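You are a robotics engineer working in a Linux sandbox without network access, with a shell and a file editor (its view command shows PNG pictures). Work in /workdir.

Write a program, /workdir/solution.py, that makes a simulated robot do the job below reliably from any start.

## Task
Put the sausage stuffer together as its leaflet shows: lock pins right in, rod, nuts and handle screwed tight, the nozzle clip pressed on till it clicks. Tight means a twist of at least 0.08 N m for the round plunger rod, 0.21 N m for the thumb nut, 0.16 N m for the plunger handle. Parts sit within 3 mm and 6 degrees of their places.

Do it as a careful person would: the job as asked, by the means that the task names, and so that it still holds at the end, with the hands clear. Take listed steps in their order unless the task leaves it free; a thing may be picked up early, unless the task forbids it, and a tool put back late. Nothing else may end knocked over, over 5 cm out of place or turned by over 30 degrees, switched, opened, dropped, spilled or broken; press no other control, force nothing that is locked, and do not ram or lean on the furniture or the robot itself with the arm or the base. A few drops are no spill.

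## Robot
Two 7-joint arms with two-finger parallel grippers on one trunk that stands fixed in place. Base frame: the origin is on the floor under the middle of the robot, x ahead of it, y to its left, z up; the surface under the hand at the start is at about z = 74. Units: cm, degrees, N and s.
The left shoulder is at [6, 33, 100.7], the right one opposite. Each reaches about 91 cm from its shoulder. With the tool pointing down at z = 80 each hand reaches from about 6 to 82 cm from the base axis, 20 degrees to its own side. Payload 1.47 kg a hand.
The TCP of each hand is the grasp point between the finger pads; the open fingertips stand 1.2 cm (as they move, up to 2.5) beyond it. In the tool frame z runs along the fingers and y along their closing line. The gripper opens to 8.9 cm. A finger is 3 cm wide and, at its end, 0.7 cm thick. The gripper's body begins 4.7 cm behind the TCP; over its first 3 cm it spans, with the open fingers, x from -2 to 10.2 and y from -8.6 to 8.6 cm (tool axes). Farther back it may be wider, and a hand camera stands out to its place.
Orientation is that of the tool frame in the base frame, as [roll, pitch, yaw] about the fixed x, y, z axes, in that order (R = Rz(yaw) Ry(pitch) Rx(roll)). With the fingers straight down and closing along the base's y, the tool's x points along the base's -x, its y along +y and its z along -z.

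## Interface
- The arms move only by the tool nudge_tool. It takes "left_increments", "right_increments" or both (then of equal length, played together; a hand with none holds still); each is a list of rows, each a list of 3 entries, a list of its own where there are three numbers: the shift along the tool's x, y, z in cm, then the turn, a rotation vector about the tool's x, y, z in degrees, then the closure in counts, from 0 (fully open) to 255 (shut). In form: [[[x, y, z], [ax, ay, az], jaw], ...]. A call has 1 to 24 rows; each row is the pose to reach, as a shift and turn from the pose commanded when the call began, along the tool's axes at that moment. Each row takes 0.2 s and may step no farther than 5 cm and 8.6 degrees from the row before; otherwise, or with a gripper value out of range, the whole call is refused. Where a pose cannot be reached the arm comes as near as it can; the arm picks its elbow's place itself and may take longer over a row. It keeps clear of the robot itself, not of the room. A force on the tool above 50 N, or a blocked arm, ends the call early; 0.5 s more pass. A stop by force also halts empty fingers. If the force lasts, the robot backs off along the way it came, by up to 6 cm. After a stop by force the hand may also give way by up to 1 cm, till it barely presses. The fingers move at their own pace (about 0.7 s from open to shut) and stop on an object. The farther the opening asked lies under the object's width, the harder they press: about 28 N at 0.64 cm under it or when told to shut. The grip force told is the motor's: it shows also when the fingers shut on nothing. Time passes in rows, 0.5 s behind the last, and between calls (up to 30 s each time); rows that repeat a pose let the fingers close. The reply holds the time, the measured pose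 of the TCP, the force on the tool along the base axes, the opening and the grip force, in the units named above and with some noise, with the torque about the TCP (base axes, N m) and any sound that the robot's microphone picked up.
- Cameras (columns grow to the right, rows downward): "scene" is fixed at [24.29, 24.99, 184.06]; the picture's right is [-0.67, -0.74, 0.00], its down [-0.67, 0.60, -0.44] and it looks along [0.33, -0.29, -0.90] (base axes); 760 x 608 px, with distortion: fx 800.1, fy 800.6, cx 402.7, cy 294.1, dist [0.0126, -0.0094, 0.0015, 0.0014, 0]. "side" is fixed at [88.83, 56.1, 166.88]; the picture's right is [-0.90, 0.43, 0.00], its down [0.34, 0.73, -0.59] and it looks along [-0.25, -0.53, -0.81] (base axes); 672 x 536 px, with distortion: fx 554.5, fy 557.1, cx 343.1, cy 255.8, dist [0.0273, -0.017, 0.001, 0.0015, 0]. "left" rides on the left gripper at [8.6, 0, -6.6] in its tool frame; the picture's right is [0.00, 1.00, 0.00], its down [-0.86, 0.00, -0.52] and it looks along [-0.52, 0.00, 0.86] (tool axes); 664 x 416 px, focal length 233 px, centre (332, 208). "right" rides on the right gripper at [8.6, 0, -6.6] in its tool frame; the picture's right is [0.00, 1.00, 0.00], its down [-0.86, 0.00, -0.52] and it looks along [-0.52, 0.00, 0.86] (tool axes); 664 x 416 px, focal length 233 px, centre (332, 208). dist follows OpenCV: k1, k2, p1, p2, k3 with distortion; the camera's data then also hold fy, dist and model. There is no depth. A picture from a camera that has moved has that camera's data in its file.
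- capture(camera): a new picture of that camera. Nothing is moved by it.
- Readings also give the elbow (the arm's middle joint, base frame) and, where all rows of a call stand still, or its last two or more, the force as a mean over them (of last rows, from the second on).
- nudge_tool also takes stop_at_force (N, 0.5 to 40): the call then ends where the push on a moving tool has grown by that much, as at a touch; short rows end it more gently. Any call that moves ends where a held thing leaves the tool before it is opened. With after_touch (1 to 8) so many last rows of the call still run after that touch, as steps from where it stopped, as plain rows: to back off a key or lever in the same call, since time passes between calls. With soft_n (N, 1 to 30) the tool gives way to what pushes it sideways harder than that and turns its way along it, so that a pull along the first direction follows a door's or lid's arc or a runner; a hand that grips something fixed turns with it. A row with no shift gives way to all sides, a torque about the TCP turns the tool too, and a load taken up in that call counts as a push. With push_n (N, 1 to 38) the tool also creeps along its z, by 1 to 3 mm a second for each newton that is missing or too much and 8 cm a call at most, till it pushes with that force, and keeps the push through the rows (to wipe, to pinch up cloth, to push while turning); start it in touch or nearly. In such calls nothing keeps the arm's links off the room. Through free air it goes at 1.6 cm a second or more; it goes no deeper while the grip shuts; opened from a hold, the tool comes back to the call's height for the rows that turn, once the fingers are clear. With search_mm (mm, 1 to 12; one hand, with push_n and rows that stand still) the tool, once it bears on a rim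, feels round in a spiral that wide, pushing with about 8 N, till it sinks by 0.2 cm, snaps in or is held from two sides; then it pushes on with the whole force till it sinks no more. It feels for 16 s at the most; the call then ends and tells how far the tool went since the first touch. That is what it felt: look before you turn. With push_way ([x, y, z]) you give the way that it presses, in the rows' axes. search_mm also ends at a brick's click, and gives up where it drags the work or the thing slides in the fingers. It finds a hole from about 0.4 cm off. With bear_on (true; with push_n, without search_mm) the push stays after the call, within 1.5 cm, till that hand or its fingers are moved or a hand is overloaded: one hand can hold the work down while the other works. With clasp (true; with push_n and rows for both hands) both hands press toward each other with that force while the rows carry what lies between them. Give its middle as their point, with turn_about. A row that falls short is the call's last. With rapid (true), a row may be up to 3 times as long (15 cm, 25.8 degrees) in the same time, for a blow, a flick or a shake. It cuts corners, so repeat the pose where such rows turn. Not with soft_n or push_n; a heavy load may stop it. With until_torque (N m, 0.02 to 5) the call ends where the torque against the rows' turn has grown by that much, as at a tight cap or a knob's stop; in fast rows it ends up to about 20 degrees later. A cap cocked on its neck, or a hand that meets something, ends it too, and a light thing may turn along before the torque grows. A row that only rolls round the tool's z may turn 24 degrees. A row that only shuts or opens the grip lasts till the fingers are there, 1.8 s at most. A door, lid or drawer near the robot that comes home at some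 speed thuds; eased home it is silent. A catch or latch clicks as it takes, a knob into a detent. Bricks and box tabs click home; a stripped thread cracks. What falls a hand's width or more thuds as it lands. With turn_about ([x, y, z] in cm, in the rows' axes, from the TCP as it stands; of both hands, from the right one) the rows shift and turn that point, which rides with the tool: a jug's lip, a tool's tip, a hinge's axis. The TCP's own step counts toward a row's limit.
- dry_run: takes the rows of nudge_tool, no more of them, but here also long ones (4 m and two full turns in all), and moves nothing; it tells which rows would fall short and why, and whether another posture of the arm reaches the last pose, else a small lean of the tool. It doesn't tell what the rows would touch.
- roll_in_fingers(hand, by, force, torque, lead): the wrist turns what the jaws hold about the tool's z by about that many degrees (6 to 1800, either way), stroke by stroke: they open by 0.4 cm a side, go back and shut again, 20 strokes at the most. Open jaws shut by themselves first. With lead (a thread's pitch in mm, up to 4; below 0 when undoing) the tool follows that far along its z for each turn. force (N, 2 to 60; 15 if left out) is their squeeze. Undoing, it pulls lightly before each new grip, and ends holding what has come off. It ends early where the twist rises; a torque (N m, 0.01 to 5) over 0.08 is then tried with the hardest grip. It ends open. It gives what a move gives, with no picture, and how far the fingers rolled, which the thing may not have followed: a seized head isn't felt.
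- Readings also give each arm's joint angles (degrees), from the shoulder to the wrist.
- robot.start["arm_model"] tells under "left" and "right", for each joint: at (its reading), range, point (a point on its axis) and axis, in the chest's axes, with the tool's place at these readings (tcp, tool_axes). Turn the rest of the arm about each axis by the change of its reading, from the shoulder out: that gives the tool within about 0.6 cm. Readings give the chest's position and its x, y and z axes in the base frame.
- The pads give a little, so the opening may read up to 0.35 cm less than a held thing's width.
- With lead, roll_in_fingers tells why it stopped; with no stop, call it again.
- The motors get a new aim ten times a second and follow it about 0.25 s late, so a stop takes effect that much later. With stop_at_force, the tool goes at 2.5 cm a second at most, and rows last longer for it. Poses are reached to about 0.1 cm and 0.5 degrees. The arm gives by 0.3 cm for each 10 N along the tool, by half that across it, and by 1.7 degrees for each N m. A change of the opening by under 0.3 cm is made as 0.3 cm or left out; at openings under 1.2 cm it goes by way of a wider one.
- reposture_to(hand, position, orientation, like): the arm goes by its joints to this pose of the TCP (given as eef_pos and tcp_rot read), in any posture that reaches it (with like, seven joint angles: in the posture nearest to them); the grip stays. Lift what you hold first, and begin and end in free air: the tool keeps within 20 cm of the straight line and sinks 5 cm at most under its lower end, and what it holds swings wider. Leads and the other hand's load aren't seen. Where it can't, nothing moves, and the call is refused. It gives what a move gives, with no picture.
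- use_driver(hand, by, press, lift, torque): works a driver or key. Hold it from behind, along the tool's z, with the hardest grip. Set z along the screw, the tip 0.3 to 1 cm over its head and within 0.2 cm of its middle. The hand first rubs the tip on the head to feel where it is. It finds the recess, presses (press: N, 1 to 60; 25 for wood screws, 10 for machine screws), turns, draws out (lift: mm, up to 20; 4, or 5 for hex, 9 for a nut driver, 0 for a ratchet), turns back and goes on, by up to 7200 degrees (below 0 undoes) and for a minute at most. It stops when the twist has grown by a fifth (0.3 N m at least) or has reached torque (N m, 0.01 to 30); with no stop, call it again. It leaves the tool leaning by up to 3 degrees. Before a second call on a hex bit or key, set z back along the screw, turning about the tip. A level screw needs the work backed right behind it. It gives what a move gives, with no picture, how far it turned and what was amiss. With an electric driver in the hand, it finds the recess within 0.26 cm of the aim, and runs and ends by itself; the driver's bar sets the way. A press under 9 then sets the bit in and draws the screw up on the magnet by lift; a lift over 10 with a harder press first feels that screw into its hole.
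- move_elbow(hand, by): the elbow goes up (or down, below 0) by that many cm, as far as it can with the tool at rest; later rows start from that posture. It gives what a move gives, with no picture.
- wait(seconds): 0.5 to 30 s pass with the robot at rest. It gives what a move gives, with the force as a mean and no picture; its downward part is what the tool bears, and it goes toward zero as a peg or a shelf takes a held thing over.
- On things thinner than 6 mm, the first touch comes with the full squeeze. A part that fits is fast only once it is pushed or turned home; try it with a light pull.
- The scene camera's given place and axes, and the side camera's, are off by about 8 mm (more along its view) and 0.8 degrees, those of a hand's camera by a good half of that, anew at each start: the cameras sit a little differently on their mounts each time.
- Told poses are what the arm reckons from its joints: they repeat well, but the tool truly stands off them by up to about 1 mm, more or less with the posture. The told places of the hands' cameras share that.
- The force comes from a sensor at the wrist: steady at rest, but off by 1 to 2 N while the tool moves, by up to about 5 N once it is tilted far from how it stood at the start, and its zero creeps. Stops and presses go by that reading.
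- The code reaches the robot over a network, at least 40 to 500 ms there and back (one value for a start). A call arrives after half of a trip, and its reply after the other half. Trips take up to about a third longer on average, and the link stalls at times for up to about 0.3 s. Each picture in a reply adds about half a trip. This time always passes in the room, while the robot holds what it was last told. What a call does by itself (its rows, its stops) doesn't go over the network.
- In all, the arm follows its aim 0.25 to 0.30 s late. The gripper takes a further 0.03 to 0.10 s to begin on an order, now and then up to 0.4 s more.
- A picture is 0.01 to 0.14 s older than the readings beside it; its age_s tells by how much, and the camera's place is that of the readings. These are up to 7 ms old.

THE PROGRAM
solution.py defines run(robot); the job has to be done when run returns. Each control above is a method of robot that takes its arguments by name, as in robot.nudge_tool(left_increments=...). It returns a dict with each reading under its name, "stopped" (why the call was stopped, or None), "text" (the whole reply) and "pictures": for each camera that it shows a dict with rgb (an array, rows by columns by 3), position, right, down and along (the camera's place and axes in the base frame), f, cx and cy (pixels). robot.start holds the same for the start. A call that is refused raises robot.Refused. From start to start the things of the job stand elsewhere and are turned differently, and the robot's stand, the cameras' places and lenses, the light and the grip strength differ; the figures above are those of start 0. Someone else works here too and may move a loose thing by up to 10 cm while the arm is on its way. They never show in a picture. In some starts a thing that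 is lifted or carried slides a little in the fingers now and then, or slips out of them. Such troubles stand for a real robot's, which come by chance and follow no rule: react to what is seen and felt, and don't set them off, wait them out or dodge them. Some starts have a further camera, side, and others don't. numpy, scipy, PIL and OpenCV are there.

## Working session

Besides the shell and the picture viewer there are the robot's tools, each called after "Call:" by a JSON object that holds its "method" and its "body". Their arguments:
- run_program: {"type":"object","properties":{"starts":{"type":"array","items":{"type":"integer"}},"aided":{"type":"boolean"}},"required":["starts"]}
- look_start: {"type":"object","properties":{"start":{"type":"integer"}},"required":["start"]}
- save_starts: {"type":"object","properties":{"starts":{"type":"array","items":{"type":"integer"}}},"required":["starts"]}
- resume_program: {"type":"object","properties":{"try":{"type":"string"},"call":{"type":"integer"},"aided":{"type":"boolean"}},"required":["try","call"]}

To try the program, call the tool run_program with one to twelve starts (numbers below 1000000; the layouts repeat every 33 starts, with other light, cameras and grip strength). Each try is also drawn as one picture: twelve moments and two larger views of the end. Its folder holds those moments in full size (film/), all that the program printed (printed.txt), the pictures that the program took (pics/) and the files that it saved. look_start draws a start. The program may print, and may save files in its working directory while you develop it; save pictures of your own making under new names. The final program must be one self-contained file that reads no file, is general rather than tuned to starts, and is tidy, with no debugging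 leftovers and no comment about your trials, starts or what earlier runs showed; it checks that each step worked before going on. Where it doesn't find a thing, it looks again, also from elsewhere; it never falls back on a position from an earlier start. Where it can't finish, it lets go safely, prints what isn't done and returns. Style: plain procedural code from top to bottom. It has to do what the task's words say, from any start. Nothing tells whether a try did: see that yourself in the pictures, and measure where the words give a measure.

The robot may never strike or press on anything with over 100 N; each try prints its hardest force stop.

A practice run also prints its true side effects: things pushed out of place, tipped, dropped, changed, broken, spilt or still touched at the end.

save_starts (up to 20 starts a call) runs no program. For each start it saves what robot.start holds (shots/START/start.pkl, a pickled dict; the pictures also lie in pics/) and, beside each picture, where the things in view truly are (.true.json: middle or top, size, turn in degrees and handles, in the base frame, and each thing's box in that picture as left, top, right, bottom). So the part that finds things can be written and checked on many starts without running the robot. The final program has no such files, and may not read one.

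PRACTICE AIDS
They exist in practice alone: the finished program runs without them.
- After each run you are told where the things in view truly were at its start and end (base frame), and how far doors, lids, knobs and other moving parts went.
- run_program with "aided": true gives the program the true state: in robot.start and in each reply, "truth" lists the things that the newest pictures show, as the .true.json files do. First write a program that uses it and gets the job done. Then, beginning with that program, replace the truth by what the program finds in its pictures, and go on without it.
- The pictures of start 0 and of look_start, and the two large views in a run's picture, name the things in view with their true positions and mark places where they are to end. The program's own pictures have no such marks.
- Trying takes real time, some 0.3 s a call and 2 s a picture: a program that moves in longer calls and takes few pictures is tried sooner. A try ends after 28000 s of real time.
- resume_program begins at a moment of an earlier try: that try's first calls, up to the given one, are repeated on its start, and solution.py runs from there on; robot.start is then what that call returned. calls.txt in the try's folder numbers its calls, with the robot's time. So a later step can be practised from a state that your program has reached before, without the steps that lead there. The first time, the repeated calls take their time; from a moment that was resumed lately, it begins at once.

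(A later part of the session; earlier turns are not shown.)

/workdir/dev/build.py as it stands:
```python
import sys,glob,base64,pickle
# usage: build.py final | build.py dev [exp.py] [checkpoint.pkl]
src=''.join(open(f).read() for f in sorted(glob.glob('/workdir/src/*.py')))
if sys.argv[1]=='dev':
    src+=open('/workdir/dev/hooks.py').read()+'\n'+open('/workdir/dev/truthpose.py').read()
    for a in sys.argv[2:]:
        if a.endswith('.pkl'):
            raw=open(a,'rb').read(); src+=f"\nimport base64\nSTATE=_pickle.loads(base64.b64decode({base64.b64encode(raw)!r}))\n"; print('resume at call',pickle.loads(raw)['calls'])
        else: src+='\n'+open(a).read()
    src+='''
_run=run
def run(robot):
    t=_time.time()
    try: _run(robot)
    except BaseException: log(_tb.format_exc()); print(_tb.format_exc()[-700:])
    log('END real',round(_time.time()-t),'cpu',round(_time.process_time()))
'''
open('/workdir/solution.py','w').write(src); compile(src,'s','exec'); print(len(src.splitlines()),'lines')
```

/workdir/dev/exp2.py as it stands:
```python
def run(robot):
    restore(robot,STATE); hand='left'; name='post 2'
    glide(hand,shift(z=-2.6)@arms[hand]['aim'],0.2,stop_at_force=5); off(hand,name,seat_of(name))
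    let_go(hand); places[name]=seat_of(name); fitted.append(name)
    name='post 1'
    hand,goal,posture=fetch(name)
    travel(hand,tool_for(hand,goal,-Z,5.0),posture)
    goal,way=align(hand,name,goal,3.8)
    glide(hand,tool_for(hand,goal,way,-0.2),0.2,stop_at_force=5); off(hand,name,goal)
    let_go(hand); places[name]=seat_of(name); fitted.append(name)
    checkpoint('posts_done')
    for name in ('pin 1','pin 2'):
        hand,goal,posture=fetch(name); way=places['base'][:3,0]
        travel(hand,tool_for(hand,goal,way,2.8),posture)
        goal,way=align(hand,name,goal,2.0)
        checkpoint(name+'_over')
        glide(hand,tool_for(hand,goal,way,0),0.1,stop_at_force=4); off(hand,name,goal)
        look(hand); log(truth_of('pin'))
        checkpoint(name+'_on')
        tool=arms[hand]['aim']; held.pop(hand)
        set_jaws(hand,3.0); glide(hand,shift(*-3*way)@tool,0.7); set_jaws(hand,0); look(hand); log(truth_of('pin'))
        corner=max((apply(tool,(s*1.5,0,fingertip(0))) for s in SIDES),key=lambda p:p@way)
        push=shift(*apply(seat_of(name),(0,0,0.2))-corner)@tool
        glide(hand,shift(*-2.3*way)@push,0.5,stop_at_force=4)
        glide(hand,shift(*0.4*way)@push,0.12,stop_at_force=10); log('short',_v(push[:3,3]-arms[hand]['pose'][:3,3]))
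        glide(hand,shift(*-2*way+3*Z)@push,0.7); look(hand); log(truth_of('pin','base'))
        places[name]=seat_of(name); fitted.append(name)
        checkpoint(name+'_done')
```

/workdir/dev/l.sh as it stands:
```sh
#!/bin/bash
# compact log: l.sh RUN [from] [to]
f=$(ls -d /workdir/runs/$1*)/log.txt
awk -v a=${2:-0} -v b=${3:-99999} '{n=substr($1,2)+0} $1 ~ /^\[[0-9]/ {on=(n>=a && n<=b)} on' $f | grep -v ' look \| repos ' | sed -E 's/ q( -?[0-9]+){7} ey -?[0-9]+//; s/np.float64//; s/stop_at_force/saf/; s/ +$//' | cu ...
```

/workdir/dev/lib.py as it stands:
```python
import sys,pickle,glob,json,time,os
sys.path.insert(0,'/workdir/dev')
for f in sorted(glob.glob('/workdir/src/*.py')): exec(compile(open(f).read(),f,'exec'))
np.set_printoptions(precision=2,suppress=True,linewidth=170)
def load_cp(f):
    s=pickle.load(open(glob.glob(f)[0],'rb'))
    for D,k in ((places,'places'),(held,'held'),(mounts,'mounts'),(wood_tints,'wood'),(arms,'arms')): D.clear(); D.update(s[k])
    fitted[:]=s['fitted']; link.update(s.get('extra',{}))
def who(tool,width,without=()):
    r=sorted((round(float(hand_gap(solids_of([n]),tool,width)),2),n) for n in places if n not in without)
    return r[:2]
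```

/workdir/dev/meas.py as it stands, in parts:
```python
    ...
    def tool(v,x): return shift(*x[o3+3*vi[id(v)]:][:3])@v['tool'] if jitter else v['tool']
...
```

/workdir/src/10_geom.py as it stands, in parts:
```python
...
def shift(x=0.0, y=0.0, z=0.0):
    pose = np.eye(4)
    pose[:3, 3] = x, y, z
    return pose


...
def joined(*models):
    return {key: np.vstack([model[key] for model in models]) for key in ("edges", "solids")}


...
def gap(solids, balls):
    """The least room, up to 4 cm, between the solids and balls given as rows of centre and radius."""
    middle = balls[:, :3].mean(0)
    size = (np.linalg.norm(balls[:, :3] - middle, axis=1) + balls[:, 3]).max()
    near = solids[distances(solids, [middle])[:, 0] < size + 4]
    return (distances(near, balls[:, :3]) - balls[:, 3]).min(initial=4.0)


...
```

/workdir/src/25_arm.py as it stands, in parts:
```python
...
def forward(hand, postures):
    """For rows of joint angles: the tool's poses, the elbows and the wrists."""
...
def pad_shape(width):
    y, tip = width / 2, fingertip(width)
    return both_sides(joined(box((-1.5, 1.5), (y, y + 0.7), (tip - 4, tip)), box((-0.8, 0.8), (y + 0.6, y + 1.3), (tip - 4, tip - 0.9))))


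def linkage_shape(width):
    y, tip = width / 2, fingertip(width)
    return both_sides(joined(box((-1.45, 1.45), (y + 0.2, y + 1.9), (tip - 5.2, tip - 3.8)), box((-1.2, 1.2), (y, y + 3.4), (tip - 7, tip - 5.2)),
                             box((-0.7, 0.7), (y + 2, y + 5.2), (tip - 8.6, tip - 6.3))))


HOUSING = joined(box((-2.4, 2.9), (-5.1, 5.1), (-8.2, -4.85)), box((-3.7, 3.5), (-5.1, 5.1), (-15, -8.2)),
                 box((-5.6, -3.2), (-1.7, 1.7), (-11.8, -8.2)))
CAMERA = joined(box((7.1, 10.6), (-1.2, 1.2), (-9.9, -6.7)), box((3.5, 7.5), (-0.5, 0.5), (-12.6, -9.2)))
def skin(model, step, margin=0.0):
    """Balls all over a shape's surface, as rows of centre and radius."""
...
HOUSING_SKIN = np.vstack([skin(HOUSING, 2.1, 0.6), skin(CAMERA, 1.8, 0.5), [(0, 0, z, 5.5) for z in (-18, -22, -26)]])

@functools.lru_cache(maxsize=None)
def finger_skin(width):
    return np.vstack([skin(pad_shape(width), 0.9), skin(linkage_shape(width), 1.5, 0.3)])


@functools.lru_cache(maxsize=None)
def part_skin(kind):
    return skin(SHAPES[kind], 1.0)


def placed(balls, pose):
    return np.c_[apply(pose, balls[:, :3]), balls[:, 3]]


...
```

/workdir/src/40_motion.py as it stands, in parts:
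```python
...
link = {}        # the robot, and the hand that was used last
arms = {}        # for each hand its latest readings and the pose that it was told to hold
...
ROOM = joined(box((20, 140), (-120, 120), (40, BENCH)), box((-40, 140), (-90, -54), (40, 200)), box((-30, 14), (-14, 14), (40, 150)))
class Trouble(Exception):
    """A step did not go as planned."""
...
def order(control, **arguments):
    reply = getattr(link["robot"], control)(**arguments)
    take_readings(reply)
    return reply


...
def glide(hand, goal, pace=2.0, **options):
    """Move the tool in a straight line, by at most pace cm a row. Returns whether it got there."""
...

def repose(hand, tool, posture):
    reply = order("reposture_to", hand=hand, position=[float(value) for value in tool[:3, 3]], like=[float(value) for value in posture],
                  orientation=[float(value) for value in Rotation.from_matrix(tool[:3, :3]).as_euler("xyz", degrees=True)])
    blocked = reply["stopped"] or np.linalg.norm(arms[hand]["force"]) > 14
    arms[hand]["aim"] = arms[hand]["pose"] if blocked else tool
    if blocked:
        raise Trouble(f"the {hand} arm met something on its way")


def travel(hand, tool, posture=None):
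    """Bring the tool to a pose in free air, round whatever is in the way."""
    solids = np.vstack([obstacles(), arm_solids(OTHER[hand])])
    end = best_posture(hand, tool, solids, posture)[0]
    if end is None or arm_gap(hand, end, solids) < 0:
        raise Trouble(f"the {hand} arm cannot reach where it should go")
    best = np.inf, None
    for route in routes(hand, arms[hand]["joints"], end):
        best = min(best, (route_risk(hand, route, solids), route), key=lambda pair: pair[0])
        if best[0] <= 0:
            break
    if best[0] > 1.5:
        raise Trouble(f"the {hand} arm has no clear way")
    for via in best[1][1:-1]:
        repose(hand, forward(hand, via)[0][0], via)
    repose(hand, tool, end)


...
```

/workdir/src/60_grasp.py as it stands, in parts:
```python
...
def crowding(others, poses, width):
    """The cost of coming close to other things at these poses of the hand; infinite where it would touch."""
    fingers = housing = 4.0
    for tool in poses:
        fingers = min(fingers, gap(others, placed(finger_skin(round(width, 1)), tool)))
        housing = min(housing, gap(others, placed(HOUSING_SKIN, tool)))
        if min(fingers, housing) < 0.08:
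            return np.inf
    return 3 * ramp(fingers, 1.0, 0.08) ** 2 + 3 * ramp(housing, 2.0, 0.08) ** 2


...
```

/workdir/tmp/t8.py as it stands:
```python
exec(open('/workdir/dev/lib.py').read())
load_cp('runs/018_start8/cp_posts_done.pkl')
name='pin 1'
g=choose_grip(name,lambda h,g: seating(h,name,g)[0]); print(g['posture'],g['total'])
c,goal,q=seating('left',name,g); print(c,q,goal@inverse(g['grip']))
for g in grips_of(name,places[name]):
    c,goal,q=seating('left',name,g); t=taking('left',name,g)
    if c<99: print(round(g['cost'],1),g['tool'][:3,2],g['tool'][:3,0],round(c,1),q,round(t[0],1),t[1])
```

```bash
cd /workdir; python3 - <<'E'
p='/workdir/src/60_grasp.py'; s=open(p).read()
s=s.replace('''        housing = min(housing, gap(others, placed(HOUSING_SKIN, tool)))
''','''        housing = min(housing, gap(others, placed(HOUSING_SKIN, tool)), gap(ROOM["solids"], placed(linkage_skin(round(width, 1)), tool)))
''')
open(p,'w').write(s)
p='/workdir/src/25_arm.py'; s=open(p).read()
s=s.replace('''@functools.lru_cache(maxsize=None)
def finger_skin(width):
    return np.vstack([skin(pad_shape(width), 0.9), skin(linkage_shape(width), 1.5, 0.3)])
''','''@functools.lru_cache(maxsize=None)
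def finger_skin(width):
    return np.vstack([skin(pad_shape(width), 0.9), skin(linkage_shape(width), 1.5, 0.3)])


@functools.lru_cache(maxsize=None)
def linkage_skin(width):
    return np.vstack([skin(linkage_shape(width), 4, 0.3), skin(joined(HOUSING, CAMERA), 9, 0.6)])
''')
open(p,'w').write(s)
p='/workdir/src/40_motion.py'; s=open(p).read()
a=s.index('def repose('); b=s.index('def travel(')
s=s[:a]+'''def repose(hand, tool, posture):
    """Go by the joints to a pose; where the robot refuses that, in shorter stages."""
    angles = Rotation.from_matrix(tool[:3, :3]).as_euler("xyz", degrees=True)
    try:
        blocked = order("reposture_to", hand=hand, position=tool[:3, 3].tolist(), orientation=angles.tolist(), like=posture.tolist())["stopped"]
    except link["robot"].Refused:
        if abs(posture - arms[hand]["joints"]).max() > 25:
            middle = (posture + arms[hand]["joints"]) / 2
            repose(hand, forward(hand, middle)[0][0], middle)
            return repose(hand, tool, posture)
        blocked = not glide(hand, tool, stop_at_force=10)
    if blocked or np.linalg.norm(arms[hand]["force"]) > 14:
        arms[hand]["aim"] = arms[hand]["pose"]
        raise Trouble(f"the {hand} arm met something on its way")
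    arms[hand]["aim"] = tool


'''+s[b:]
open(p,'w').write(s)
s=open('dev/exp2.py').read()
a=s.index("    glide(hand,shift(z=-2.6)"); b=s.index("    for name in ('pin 1'")
open('dev/exp2.py','w').write(s[:a]+s[b:])
E
python3 tmp/t8.py | head -6; python3 dev/build.py dev dev/common.py dev/exp2.py runs/018_start8/cp_posts_done.pkl
```

```text
[   8.06   14.21    7.86  143.4   -27.14    8.56 -146.  ] 4.467598817507681
4.159525094735195 [ -6.48  32.39  18.01 122.07  96.71  44.7  110.  ] [[-0.96  0.    0.27 56.51]
 [-0.23  0.49 -0.84  9.17]
 [-0.13 -0.87 -0.47 78.53]
 [ 0.    0.    0.    1.  ]]
0.8 [-0.5   0.07 -0.87] [-0.86  0.12  0.5 ] 5.6 [  3.51  57.62   1.36  75.18  51.59  90.96 146.  ] 1.2 [ -12.2    43.41   35.22   97.02  -17.07   77.05 -158.  ]
resume at call 271
1420 lines
```

Call:
{"method": "resume_program", "body": {"try": "018_start8", "call": 271, "aided": true}}

```text
start 8: the program ran to its end; ended at 479 s after 56 calls; force stops 0; side effects: none; picture: runs/019_start8/film.png
truly, at the start (base frame, cm): stuffer base middle [64.7, -1.8, 77.7], turned -88.0 degrees; yellow gasket middle [46.8, -21.9, 75.5], turned -89.0 degrees; white piston middle [77.7, -36.5, 76.3], turned 137.0 degrees; blue seal middle [47.0, -33.4, 75.6], turned -89.0 degrees; steel barrel middle [72.5, -21.4, 79.0], turned -95.0 degrees; square post middle [73.2, 25.0, 84.3], turned -92.0 degrees; lock pin middle [51.5, 10.1, 74.8], turned -97.0 degrees; square post middle [72.9, 15.0, 84.3], turned -92.0 degrees; lock pin middle [50.0, 2.2, 74.8], turned -73.0 degrees; red crossbar middle [62.6, -26.7, 74.7], turned -93.0 degrees; white nozzle middle [54.0, 35.0, 76.8], turned -125.0 degrees; thumb nut middle [45.6, -4.8, 74.9], turned 36.0 degrees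; thumb nut middle [49.8, -12.8, 74.9], turned -94.0 degrees; round plunger rod middle [73.0, 20.0, 81.1], turned -92.0 degrees; plunger handle middle [64.7, 18.5, 75.1], turned -76.0 degrees; nozzle clip middle [40.8, 20.2, 74.7], turned -23.0 degrees
truly, at the end (base frame, cm): stuffer base middle [60.7, -0.9, 77.7], turned -89.0 degrees; yellow gasket middle [60.7, -0.9, 80.3], turned -166.0 degrees; white piston middle [60.7, -0.8, 83.7], turned -75.0 degrees; blue seal middle [60.7, -0.9, 82.8], turned 135.0 degrees; steel barrel middle [60.6, -0.9, 85.6], turned -75.0 degrees; square post middle [60.7, 7.3, 85.0], turned -89.0 degrees; lock pin middle [59.1, 7.2, 77.5], turned -90.0 degrees; square post middle [60.8, -9.1, 85.0], turned -89.0 degrees; lock pin middle [59.2, -9.0, 77.5], turned -92.0 degrees; red crossbar middle [62.6, -26.7, 74.7], turned -93.0 degrees; white nozzle middle [54.0, 35.0, 76.8], turned -125.0 degrees; thumb nut middle [45.6, -4.8, 74.9], turned 36.0 degrees; thumb nut middle [49.8, -12.8, 74.9], turned -94.0 degrees; round plunger rod middle [60.7, -0.8, 91.2], turned -158.0 degrees; plunger handle middle [64.7, 18.5, 75.1], turned -76.0 degrees; nozzle clip middle [40.8, 20.2, 74.7], turned -23.0 degrees
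```

```bash
cd /workdir; W=250 dev/l.sh 019 199 | grep -v 'nudge.*r j[0-9]* *[0-9]'
```

```text
[271 0s] grip pin 1 ('left', '49.05 18.26 76.97 | 180.0 15.0 172.2', (4.47)) cpu 0.3
[277 403s] refit pin 1 48.44 18.35 74.81 | 0.0 0.0 -5.9 moved -0.02 0.10 -0.00 share 0.90
[282 409s] held pin 1 change 0.01 0.02 -0.01 -0.00 0.57 0.34 share 0.92
[286 418s] held pin 1 change 0.06 0.01 -0.06 0.03 0.26 -0.09 share 0.78
[286 418s] machine moved -0.06 -0.04 0.00 0.00 -0.00 -0.10 share 0.75
[286 418s] err -0.02 -0.01 0.10 -0.18 0.23 0.07 [('lock pin', [56.6, 7.3, 77.6], -89.0, 90, [76.3, 78.8]), ('lock pin', [45.1, 9.1, 74.8], -72.0, 90, [74.0, 75.6])]
[288 419s] held pin 1 change 0.03 0.02 -0.04 -0.15 0.07 -0.90 share 0.81
[288 419s] machine moved -0.00 -0.00 0.01 0.00 -0.00 -0.00 share 0.77
[288 419s] err -0.09 -0.03 0.03 -0.28 0.38 0.93 [('lock pin', [56.6, 7.2, 77.5], -89.0, 90, [76.3, 78.8]), ('lock pin', [45.1, 9.1, 74.8], -72.0, 90, [74.0, 75.6])]
[289 420s] CHECKPOINT pin 1_over
[290 425s]   at -0.02 -0.03 0.03 0.01 -0.28 -0.04
[291 425s] [('lock pin', [58.6, 7.2, 77.6], -91.0, 91, [76.3, 78.9]), ('lock pin', [45.1, 9.1, 74.8], -72.0, 90, [74.0, 75.6])]
[291 425s] CHECKPOINT pin 1_on
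[295 429s] [('lock pin', [58.6, 7.2, 77.5], -90.0, 96, [76.0, 79.0]), ('lock pin', [45.1, 9.1, 74.8], -72.0, 90, [74.0, 75.6])]
[297 434s] short 0.86 -0.02 -0.11
[299 436s] [('stuffer base', [60.7, -0.9, 77.7], -89.0, 0, [74.0, 81.4]), ('lock pin', [59.1, 7.2, 77.5], -90.0, 94, [76.1, 78.9]), ('lock pin', [45.1, 9.1, 74.8], -72.0, 90, [74.0, 75.6])]
[299 436s] CHECKPOINT pin 1_done
[299 436s] grip pin 2 ('right', '43.81 8.65 76.97 | 180.0 -15.0 -161.7', (3.57)) cpu 0.2
[303 444s] refit pin 2 42.65 8.29 74.81 | 0.0 -0.0 20.1 moved -0.03 0.09 -0.00 share 0.78
[308 450s] held pin 2 change -0.04 0.03 0.03 -0.04 1.29 -0.44 share 0.87
[314 462s] held pin 2 change 0.01 0.03 -0.01 -0.03 -0.18 0.22 share 0.78
[314 462s] machine moved 0.18 0.03 -0.02 0.00 0.00 -0.42 share 0.66
[314 462s] err -0.14 0.05 0.12 0.04 0.31 0.01 [('lock pin', [59.1, 7.2, 77.5], -90.0, 94, [76.1, 78.9]), ('lock pin', [56.5, -9.2, 77.7], -90.0, 91, [76.4, 79.0])]
[316 463s] held pin 2 change -0.00 0.01 -0.00 -0.01 0.10 0.27 share 0.74
[316 463s] machine moved 0.02 0.00 0.05 0.00 0.00 -0.14 share 0.68
[316 463s] err -0.00 0.01 0.01 0.01 0.49 -0.10 [('lock pin', [59.1, 7.2, 77.5], -90.0, 94, [76.1, 78.9]), ('lock pin', [56.6, -9.1, 77.6], -90.0, 91, [76.3, 78.8])]
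[317 464s] CHECKPOINT pin 2_over
[318 469s]   at 0.01 0.01 -0.03 -0.20 -0.14 0.06
[319 469s] [('lock pin', [59.1, 7.2, 77.5], -90.0, 94, [76.1, 78.9]), ('lock pin', [58.6, -9.1, 77.6], -89.0, 91, [76.3, 78.9])]
[319 469s] CHECKPOINT pin 2_on
[323 473s] [('lock pin', [59.1, 7.2, 77.5], -90.0, 94, [76.1, 78.9]), ('lock pin', [58.6, -9.0, 77.4], -92.0, 96, [76.0, 78.9])]
[325 478s] short 1.03 0.07 -0.02
[327 479s] [('stuffer base', [60.7, -0.9, 77.7], -89.0, 0, [74.0, 81.4]), ('lock pin', [59.1, 7.2, 77.5], -90.0, 94, [76.1, 78.9]), ('lock pin', [59.2, -9.0, 77.5], -92.0, 94, [76.1, 78.9])]
[327 479s] CHECKPOINT pin 2_done
[327 479s] END real 158 cpu 4
```

```bash
cd /workdir; W=330 dev/l.sh 019 296 297;  W=330 dev/l.sh 019 324 325; python3 dev/v.py 019 "288 291 295 299 316 327" 3 520 "pin 1,pin 2" raw
```

```text
[296 430s] nudge l 2r j255 {'saf': 4} 52.81 8.90 78.66 | -118.5 8.5 -165.9 F -0.3 -0.3 0.1 T 0.05 -0.02 0.06 w 0.0 23.0
[297 434s] nudge l 23r j255 {'saf': 10} 54.31 8.96 78.71 | -118.4 8.5 -166.0 F -1.7 -0.1 0.9 T 0.01 -0.05 0.08 w 0.0 22.4  STOP row 17 (left hand): force as was asked; the commanded pose now lies on the row's line, as far along as the too ["stopped in row 17 (left hand): the force on the tool changed by as much as was asked; the
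[297 434s] short 0.86 -0.02 -0.11
[324 474s] nudge r 2r j255 {'saf': 4} 54.30 -11.41 79.25 | 120.3 -6.4 -168.5 F -0.4 2.4 -1.2 T -0.03 0.01 0.03 w 0.0 19.9
[325 478s] nudge r 23r j255 {'saf': 10} 55.59 -11.47 79.26 | 120.0 -7.1 -167.9 F -2.1 1.4 0.1 T -0.05 -0.01 0.04 w 0.0 20.0  STOP row 16 (right hand): force as was asked; the commanded pose now lies on the row's line, as far along as the to ["stopped in row 16 (right hand): the force on the tool changed by as much as was asked; 
[325 478s] short 1.03 0.07 -0.02
```

View /workdir/tmp/a.png

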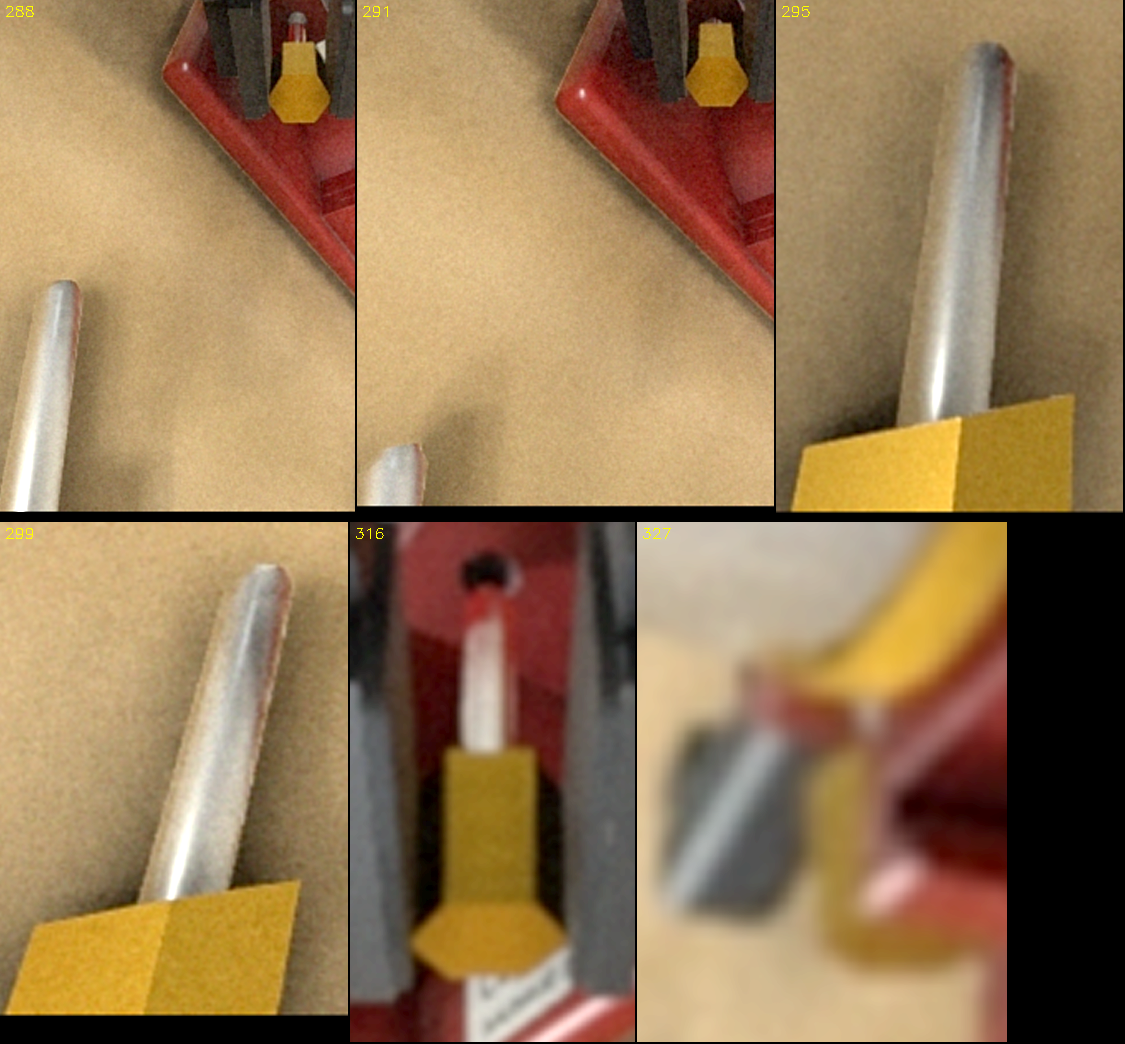

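```bash
cd /workdir; ls; ls src dev; wc -l src/* dev/*.py; cat src/00_head* src/10_geom* src/20_parts*
```

```text
dev
pics
runs
shots
solution.py
src
start0
tmp
dev:
a.py
b.py
build.py
c.py
col.py
common.py
dims.py
e.py
exp1.py
exp2.py
hooks.py
k.py
l.sh
lib.py
m.py
meas.py
meas1.py
meas2.py
models0.py
tr.py
truthpose.py
v.py
x0.py

src:
00_head.py
10_geom.py
20_parts.py
25_arm.py
30_vision.py
40_motion.py
50_sight.py
60_grasp.py
70_handling.py
80_steps.py
    16 src/00_head.py
   218 src/10_geom.py
    76 src/20_parts.py
   136 src/25_arm.py
   152 src/30_vision.py
   188 src/40_motion.py
   103 src/50_sight.py
   159 src/60_grasp.py
   150 src/70_handling.py
    44 src/80_steps.py
     6 dev/a.py
    14 dev/b.py
    18 dev/build.py
    10 dev/c.py
    25 dev/col.py
    57 dev/common.py
    39 dev/dims.py
    23 dev/e.py
    25 dev/exp1.py
    19 dev/exp2.py
    67 dev/hooks.py
    14 dev/k.py
    11 dev/lib.py
    19 dev/m.py
    90 dev/meas.py
    10 dev/meas1.py
    36 dev/meas2.py
    74 dev/models0.py
     7 dev/tr.py
    22 dev/truthpose.py
    42 dev/v.py
    54 dev/x0.py
  1924 total
"""Assemble the sausage stuffer in the order of its leaflet.

Every part is described by a few boxes and tubes. The hand cameras find the parts by
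fitting these shapes to the edges in their pictures, and the same shapes keep the
hands and arms clear of things. Units: cm, degrees, N. Poses are 4 x 4 matrices.
"""
import functools
import itertools

import cv2
import numpy as np
from scipy.spatial.transform import Rotation

HANDS = ("left", "right")
OTHER = {"left": "right", "right": "left"}
X, Y, Z = np.eye(3)


# ---------------------------------------------------------------- poses

def shift(x=0.0, y=0.0, z=0.0):
    pose = np.eye(4)
    pose[:3, 3] = x, y, z
    return pose


def turn(x=0.0, y=0.0, z=0.0):
    """The pose that turns by a rotation vector."""
    pose = np.eye(4)
    angle = np.sqrt(x * x + y * y + z * z)
    if angle > 1e-9:
        cross = np.array([[0, -z, y], [z, 0, -x], [-y, x, 0]]) / angle
        angle = np.radians(angle)
        pose[:3, :3] += np.sin(angle) * cross + (1 - np.cos(angle)) * cross @ cross
    return pose


def inverse(pose):
    back = np.eye(4)
    back[:3, :3] = pose[:3, :3].T
    back[:3, 3] = -pose[:3, :3].T @ pose[:3, 3]
    return back


def apply(pose, points):
    return np.asarray(points, float) @ pose[:3, :3].T + pose[:3, 3]


def stepped(pose, step):
    """A pose after a shift and a turn, six numbers along its own axes."""
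    return pose @ shift(*step[:3]) @ turn(*step[3:])


def step_between(start, end):
    change = inverse(start) @ end
    return np.r_[change[:3, 3], Rotation.from_matrix(change[:3, :3]).as_rotvec(degrees=True)]


def unit(vectors):
    vectors = np.asarray(vectors, float)
    return vectors / (np.linalg.norm(vectors, axis=-1, keepdims=True) + 1e-12)


def aimed(place, z, x):
    """The pose at a place whose z axis is given and whose x axis is as near to x as can be."""
    pose = shift(*place)
    y = unit(np.cross(z, x))
    pose[:3, :3] = np.c_[np.cross(y, unit(z)), y, unit(z)]
    return pose


def heading(vector):
    return np.degrees(np.arctan2(vector[1], vector[0]))


def wrapped(angle, period=360.0):
    return (angle + period / 2) % period - period / 2


def ramp(values, zero, one):
    return np.clip((values - zero) / (one - zero), 0, 1)


def angle_between(one, two):
    return np.degrees(np.arccos(np.clip(unit(one) @ unit(two), -1, 1)))


# ---------------------------------------------------------------- shapes
# A shape holds points on its edges and the solids it is made of. An edge point is a row of
# place, tangent, the normals of its two faces, the radius of its rounding, and its colour.
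# A solid is a row of its inverse pose, half sizes, outer radius and bore radius.

STEEL, RED, YELLOW, BLUE, BLACK, WHITE = range(6)
EDGE_STEP = 0.3


def edge_rows(place, tangent, first, second, radius, colour):
    rows = np.zeros((len(place), 14))
    rows[:, 0:3], rows[:, 3:6], rows[:, 6:9], rows[:, 9:12] = place, tangent, first, second
    rows[:, 12], rows[:, 13] = radius, colour
    return rows


def straight_edge(start, end, first, second, radius, colour):
    start, end = np.array(start, float), np.array(end, float)
    count = max(2, int(np.linalg.norm(end - start) / EDGE_STEP))
    share = (np.arange(count)[:, None] + 0.5) / count
    radius = np.interp(share[:, 0], (0, 1), np.broadcast_to(radius, 2))
    return edge_rows(start + share * (end - start), unit(end - start), first, second, radius, colour)


def round_edge(radius, height, first, second, colour):
    """A circle about z between two faces whose normals rise from the outward direction by these angles."""
    count = max(14, int(2 * np.pi * radius / EDGE_STEP))
    angle = np.arange(count) * 2 * np.pi / count
    out = np.c_[np.cos(angle), np.sin(angle), np.zeros(count)]
    normals = [np.cos(rise) * out + np.sin(rise) * Z for rise in np.radians([first, second])]
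    return edge_rows(radius * out + height * Z, np.cross(Z, out), *normals, 0, colour)


def shape(edges, middle=None, half=None, radius=99.0, bore=0.0):
    solids = np.zeros((0, 17))
    if half is not None:
        solids = np.r_[shift(*-np.array(middle, float))[:3].ravel(), half, radius, bore][None]
    return {"edges": np.vstack(edges) if edges else np.zeros((0, 14)), "solids": solids}


def box(xs, ys, zs, colour=None, bevel=0.0):
    """A box between these limits. Without a colour it only takes up room."""
    limits = np.sort(np.array([xs, ys, zs], float))
    middle, half = limits.mean(1), np.diff(limits)[:, 0] / 2
    edges = []
    for along, one, two in itertools.product(range(3) if colour is not None else (), (-1, 1), (-1, 1)):
        axes = np.roll(np.eye(3), -along, 0) * [[1], [one], [two]]
        corner, reach = middle + (axes[1] + axes[2]) * (half - bevel), axes[0] * (half - bevel)
        edges.append(straight_edge(corner - reach, corner + reach, axes[1], axes[2], bevel, colour))
    return shape(edges, middle, half - 0.3 * bevel)


def tube(radius, low, high, colour=None, bore=0.0, top=None, chamfer=0.0):
    """A cylinder about z; with top, a cone that ends at that radius."""
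    top, neck = radius if top is None else top, high - chamfer
    edges = []
    if colour is not None:
        edges = [round_edge(radius, low, 0, -90, colour), round_edge(top, neck, 0, 45 if chamfer else 90, colour),
                 straight_edge(low * Z, neck * Z, 0, 0, (radius, top), colour), straight_edge(neck * Z, low * Z, 0, 0, (top, radius), colour)]
        edges += [round_edge(top - chamfer, high, 45, 90, colour)] if chamfer else []
        edges += [round_edge(bore, low, 180, -90, colour), round_edge(bore, high, 180, 90, colour)] if bore else []
    least = min(radius, top)
    body = shape(edges, (low + neck) / 2 * Z, (least, least, (neck - low) / 2), least, bore)
    return joined(body, tube(top - chamfer, neck - chamfer, high, bore=bore)) if chamfer else body


def hexagon(flats, low, high, colour):
    """A six-sided prism about z with two corners on the y axis."""
    edges = []
    for angle in range(0, 360, 60):
        spin, side = turn(z=angle), flats / 2 / np.sqrt(3)
        face, next_face = spin[:3, 0], turn(z=angle + 60)[:3, 0]
        a, b, c, d = apply(spin, [(flats / 2, y, z) for z in (low, high) for y in (-side, side)])
        edges += [straight_edge(a, b, face, (0, 0, -1), 0, colour), straight_edge(c, d, face, (0, 0, 1), 0, colour),
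                  straight_edge(b, d, face, next_face, 0, colour)]
    return shape(edges, (0, 0, (low + high) / 2), (flats / 2, flats / 2, (high - low) / 2), flats / 2)


def spot(radius, height=0.0, face=1):
    """The rim of a hole or a round mark on a face that looks along face * z."""
    return shape([round_edge(radius, height, 90 * face, 90 * face, STEEL)])


def patch(xs, ys, height):
    """The rim of a square hole or a label on a face that looks along z."""
    corners = [(xs[i], ys[j], height) for i, j in ((0, 0), (1, 0), (1, 1), (0, 1))]
    return shape([straight_edge(corners[k - 1], corners[k], (0, 0, 1), (0, 0, 1), 0, STEEL) for k in range(4)])


def moved_solids(solids, pose):
    solids = solids.copy()
    solids[:, :12] = (solids[:, :12].reshape(-1, 3, 4) @ inverse(pose)).reshape(-1, 12)
    return solids


def moved(model, pose):
    edges = model["edges"].copy()
    edges[:, :12] = (edges[:, :12].reshape(-1, 4, 3) @ pose[:3, :3].T).reshape(-1, 12)
    edges[:, :3] += pose[:3, 3]
    return {"edges": edges, "solids": moved_solids(model["solids"], pose)}


def joined(*models):
    return {key: np.vstack([model[key] for model in models]) for key in ("edges", "solids")}


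def into_solids(solids, points):
    frames = solids[:, :12].reshape(-1, 3, 4)
    return frames[:, :, :3] @ np.asarray(points, float).T + frames[:, :, 3:]


def distances(solids, points):
    """How far each solid is from each point; below zero where the point is inside."""
    local = into_solids(solids, points)
    radial = np.hypot(local[:, 0], local[:, 1])
    x, y, z = (np.abs(local) - solids[:, 12:15, None]).transpose(1, 0, 2)
    is_tube, bore = solids[:, 15, None] < 99, np.where(solids[:, 16, None] > 0, solids[:, 16, None], -99)
    x, y = np.where(is_tube, np.maximum(radial - solids[:, 15, None], bore - radial), x), np.where(is_tube, -99, y)
    return np.sqrt(np.maximum(x, 0) ** 2 + np.maximum(y, 0) ** 2 + np.maximum(z, 0) ** 2) + np.minimum(np.maximum(np.maximum(x, y), z), 0)


def gap(solids, balls):
    """The least room, up to 4 cm, between the solids and balls given as rows of centre and radius."""
    middle = balls[:, :3].mean(0)
    size = (np.linalg.norm(balls[:, :3] - middle, axis=1) + balls[:, 3]).max()
    near = solids[distances(solids, [middle])[:, 0] < size + 4]
    return (distances(near, balls[:, :3]) - balls[:, 3]).min(initial=4.0)


def hidden(solids, eye, points, margin=0.04, beyond=1.0):
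    """Which sight lines from the eye to the points pass through a solid."""
    if not len(solids) or not len(points):
        return np.zeros(len(points), bool)
    start = into_solids(solids, [eye])
    way = into_solids(solids, points) - start + 1e-9
    half = solids[:, 12:15, None] - margin
    one, two = (-half - start) / way, (half - start) / way
    enter = np.maximum(np.minimum(one, two).max(1), 0)
    leave = np.minimum(np.maximum(one, two).min(1), beyond)
    flat = way[:, 0] ** 2 + way[:, 1] ** 2
    middle = -(start[:, 0] * way[:, 0] + start[:, 1] * way[:, 1]) / flat
    miss = start[:, 0] ** 2 + start[:, 1] ** 2 - middle ** 2 * flat
    outer = np.sqrt(np.maximum((solids[:, 15, None] - margin) ** 2 - miss, 0) / flat)
    inner = np.sqrt(np.maximum((solids[:, 16, None] + margin) ** 2 - miss, 0) / flat)
    enter, leave = np.maximum(enter, middle - outer), np.minimum(leave, middle + outer)
    in_bore = (solids[:, 16, None] > 0) & (enter > middle - inner) & (leave < middle + inner)
    return ((enter < leave) & ~in_bore).any(0)


# ---------------------------------------------------------------- the kit
# Each part's axes lie as the base's do once it is fitted: z up, x away from the nozzle.

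BENCH = 74.0
FORWARD, BACKWARD = turn(y=90), turn(y=-90)
SIDES = (1, -1)


def both_sides(model):
    return joined(model, moved(model, turn(z=180)))


def base_shape():
    pieces = [box((-6.6, 6.6), (-10.8, 10.8), (0.24, 1.5), RED, 0.55), box((-6.6, 6.6), (-10.8, 10.8), (0, 1.0)),
              tube(4.7, 1.5, 6.0, RED), tube(4.0, 6.0, 7.4, STEEL, chamfer=0.21), spot(1.07, 7.4),
              patch((-6.1, -4.46), (-9.12, -4.08), 1.5), box((-5.0, -4.0), (-2.39, 2.39), (1.5, 5.7), RED),
              moved(spot(0.86, 5.0), shift(z=3.8) @ BACKWARD)]
    socket = joined(box((-1.2, 1.2), (-1.2, 1.2), (1.5, 4.8), RED), patch((-0.73, 0.73), (-0.73, 0.73), 4.8),
                    moved(spot(0.31, 1.2), shift(z=3.6) @ BACKWARD))
    for side in SIDES:
        pieces += [moved(socket, shift(y=8.2 * side)), box((-6.0, -5.52), (1.25 * side, 2.39 * side), (1.5, 5.7), RED),
                   box((-5.52, -5.0), (1.9 * side, 2.39 * side), (1.5, 5.7), RED)]
    return joined(*pieces)


def rack_shape():
    cup = joined(box((-1.37, 1.37), (-1.37, 1.37), (0.8, 4.0), STEEL), patch((-0.84, 0.84), (-0.84, 0.84), 4.0))
    return joined(box((-3.44, 3.44), (-7.45, 7.45), (0, 0.8), STEEL), *(moved(cup, shift(y=y)) for y in (-5, 0, 5)))


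SHAPES = {
    "base": base_shape(),
    "gasket": tube(4.72, 0, 0.58, YELLOW, bore=4.09),
    "piston": joined(tube(3.96, 0.05, 0.98, WHITE), tube(3.25, 0.98, 2.0, WHITE, chamfer=0.17), tube(1.2, 2.0, 3.37, WHITE),
                     tube(0.25, 3.37, 4.55, STEEL)),
    "seal": tube(4.0, 0, 0.78, BLUE, bore=3.33),
    "rod": joined(tube(0.7, 0, 11.4, STEEL), tube(0.25, 11.4, 12.7, STEEL)),
    "barrel": tube(4.35, 0, 10.0, STEEL, bore=4.07),
    "post": joined(box((-0.7, 0.7), (-0.7, 0.7), (0, 16.45), STEEL), tube(0.37, 16.45, 19.05, STEEL),
                   both_sides(moved(spot(0.3, 0.7), shift(z=2.1) @ BACKWARD))),
    "pin": moved(joined(hexagon(1.63, 0, 2.0, YELLOW), tube(0.2, 2.0, 5.0, STEEL)), FORWARD),
    "crossbar": joined(box((-1.6, 1.6), (-9.8, 9.8), (0, 1.38), RED, 0.06), spot(0.8, 1.38),
                       both_sides(moved(spot(0.5, 1.38), shift(y=8.2)))),
    "nut": joined(tube(1.47, 0.55, 1.77, BLACK), tube(0.94, 0, 0.55, BLACK), spot(0.41, 1.77), spot(0.41, 0, -1)),
    "handle": joined(box((-1.02, 1.02), (-4.75, 4.75), (1.42, 3.14), BLACK, 0.4), tube(1.08, 0, 1.42, BLACK), spot(0.31, 0, -1),
                     both_sides(box((-1.0, 1.0), (2.93, 4.75), (0, 1.42), BLACK, 0.48))),
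    "nozzle": moved(joined(tube(1.8, 0, 0.42, WHITE), tube(1.18, 0.42, 9.22, WHITE, top=0.835), spot(0.65, 9.22)), BACKWARD),
    "clip": joined(box((-0.6, 0.6), (-2.95, 2.95), (0, 1.4), BLACK, 0.1), both_sides(box((-0.7, 0.7), (2.45, 2.95), (-1.37, 0), BLACK, 0.1))),
    "rack": rack_shape(),
    "leaflet": joined(moved(box((0, 0.4), (-21, 21), (0, 30), WHITE), turn(y=25)), box((6, 20), (-21, 21), (0, 13))),
    "rails": both_sides(box((1.3, 2.1), (-11.0, 11.0), (0, 1.2))),
    "cradle": joined(box((-7.7, 0.3), (-2.0, 2.0), (0, 0.6)), *(box((x - 0.4, x + 0.4), (-1.8, 1.8), (0, 2.6)) for x in (-1.1, -6.9))),
}

SEATS = {
    "gasket": shift(z=6.0), "piston": shift(z=7.4), "seal": shift(z=8.4), "rod": shift(z=10.8), "barrel": shift(z=6.58),
    "post 1": shift(0, 8.2, 1.5), "post 2": shift(0, -8.2, 1.5), "pin 1": shift(-3.2, 8.2, 3.6), "pin 2": shift(-3.2, -8.2, 3.6),
    "crossbar": shift(z=17.95), "nut 1": shift(0, 8.2, 19.33), "nut 2": shift(0, -8.2, 19.33), "handle": shift(z=22.2),
    "nozzle": shift(-5.05, 0, 3.8), "clip": shift(-5.35, 0, 5.7),
}

ROUND = [turn(z=angle) for angle in range(0, 360, 15)]
TWO_WAYS = [np.eye(4), turn(z=180)]
SYMMETRIES = {"gasket": ROUND, "piston": ROUND, "seal": ROUND, "rod": ROUND, "barrel": ROUND, "nut": ROUND, "base": ROUND,
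              "post": TWO_WAYS, "crossbar": TWO_WAYS, "handle": TWO_WAYS, "clip": TWO_WAYS,
              "pin": [turn(x=angle) for angle in range(0, 360, 60)], "nozzle": [turn(x=angle) for angle in range(0, 360, 30)]}


def kind_of(name):
    return name.split()[0]


def shape_of(name):
    return SHAPES[kind_of(name)]
```

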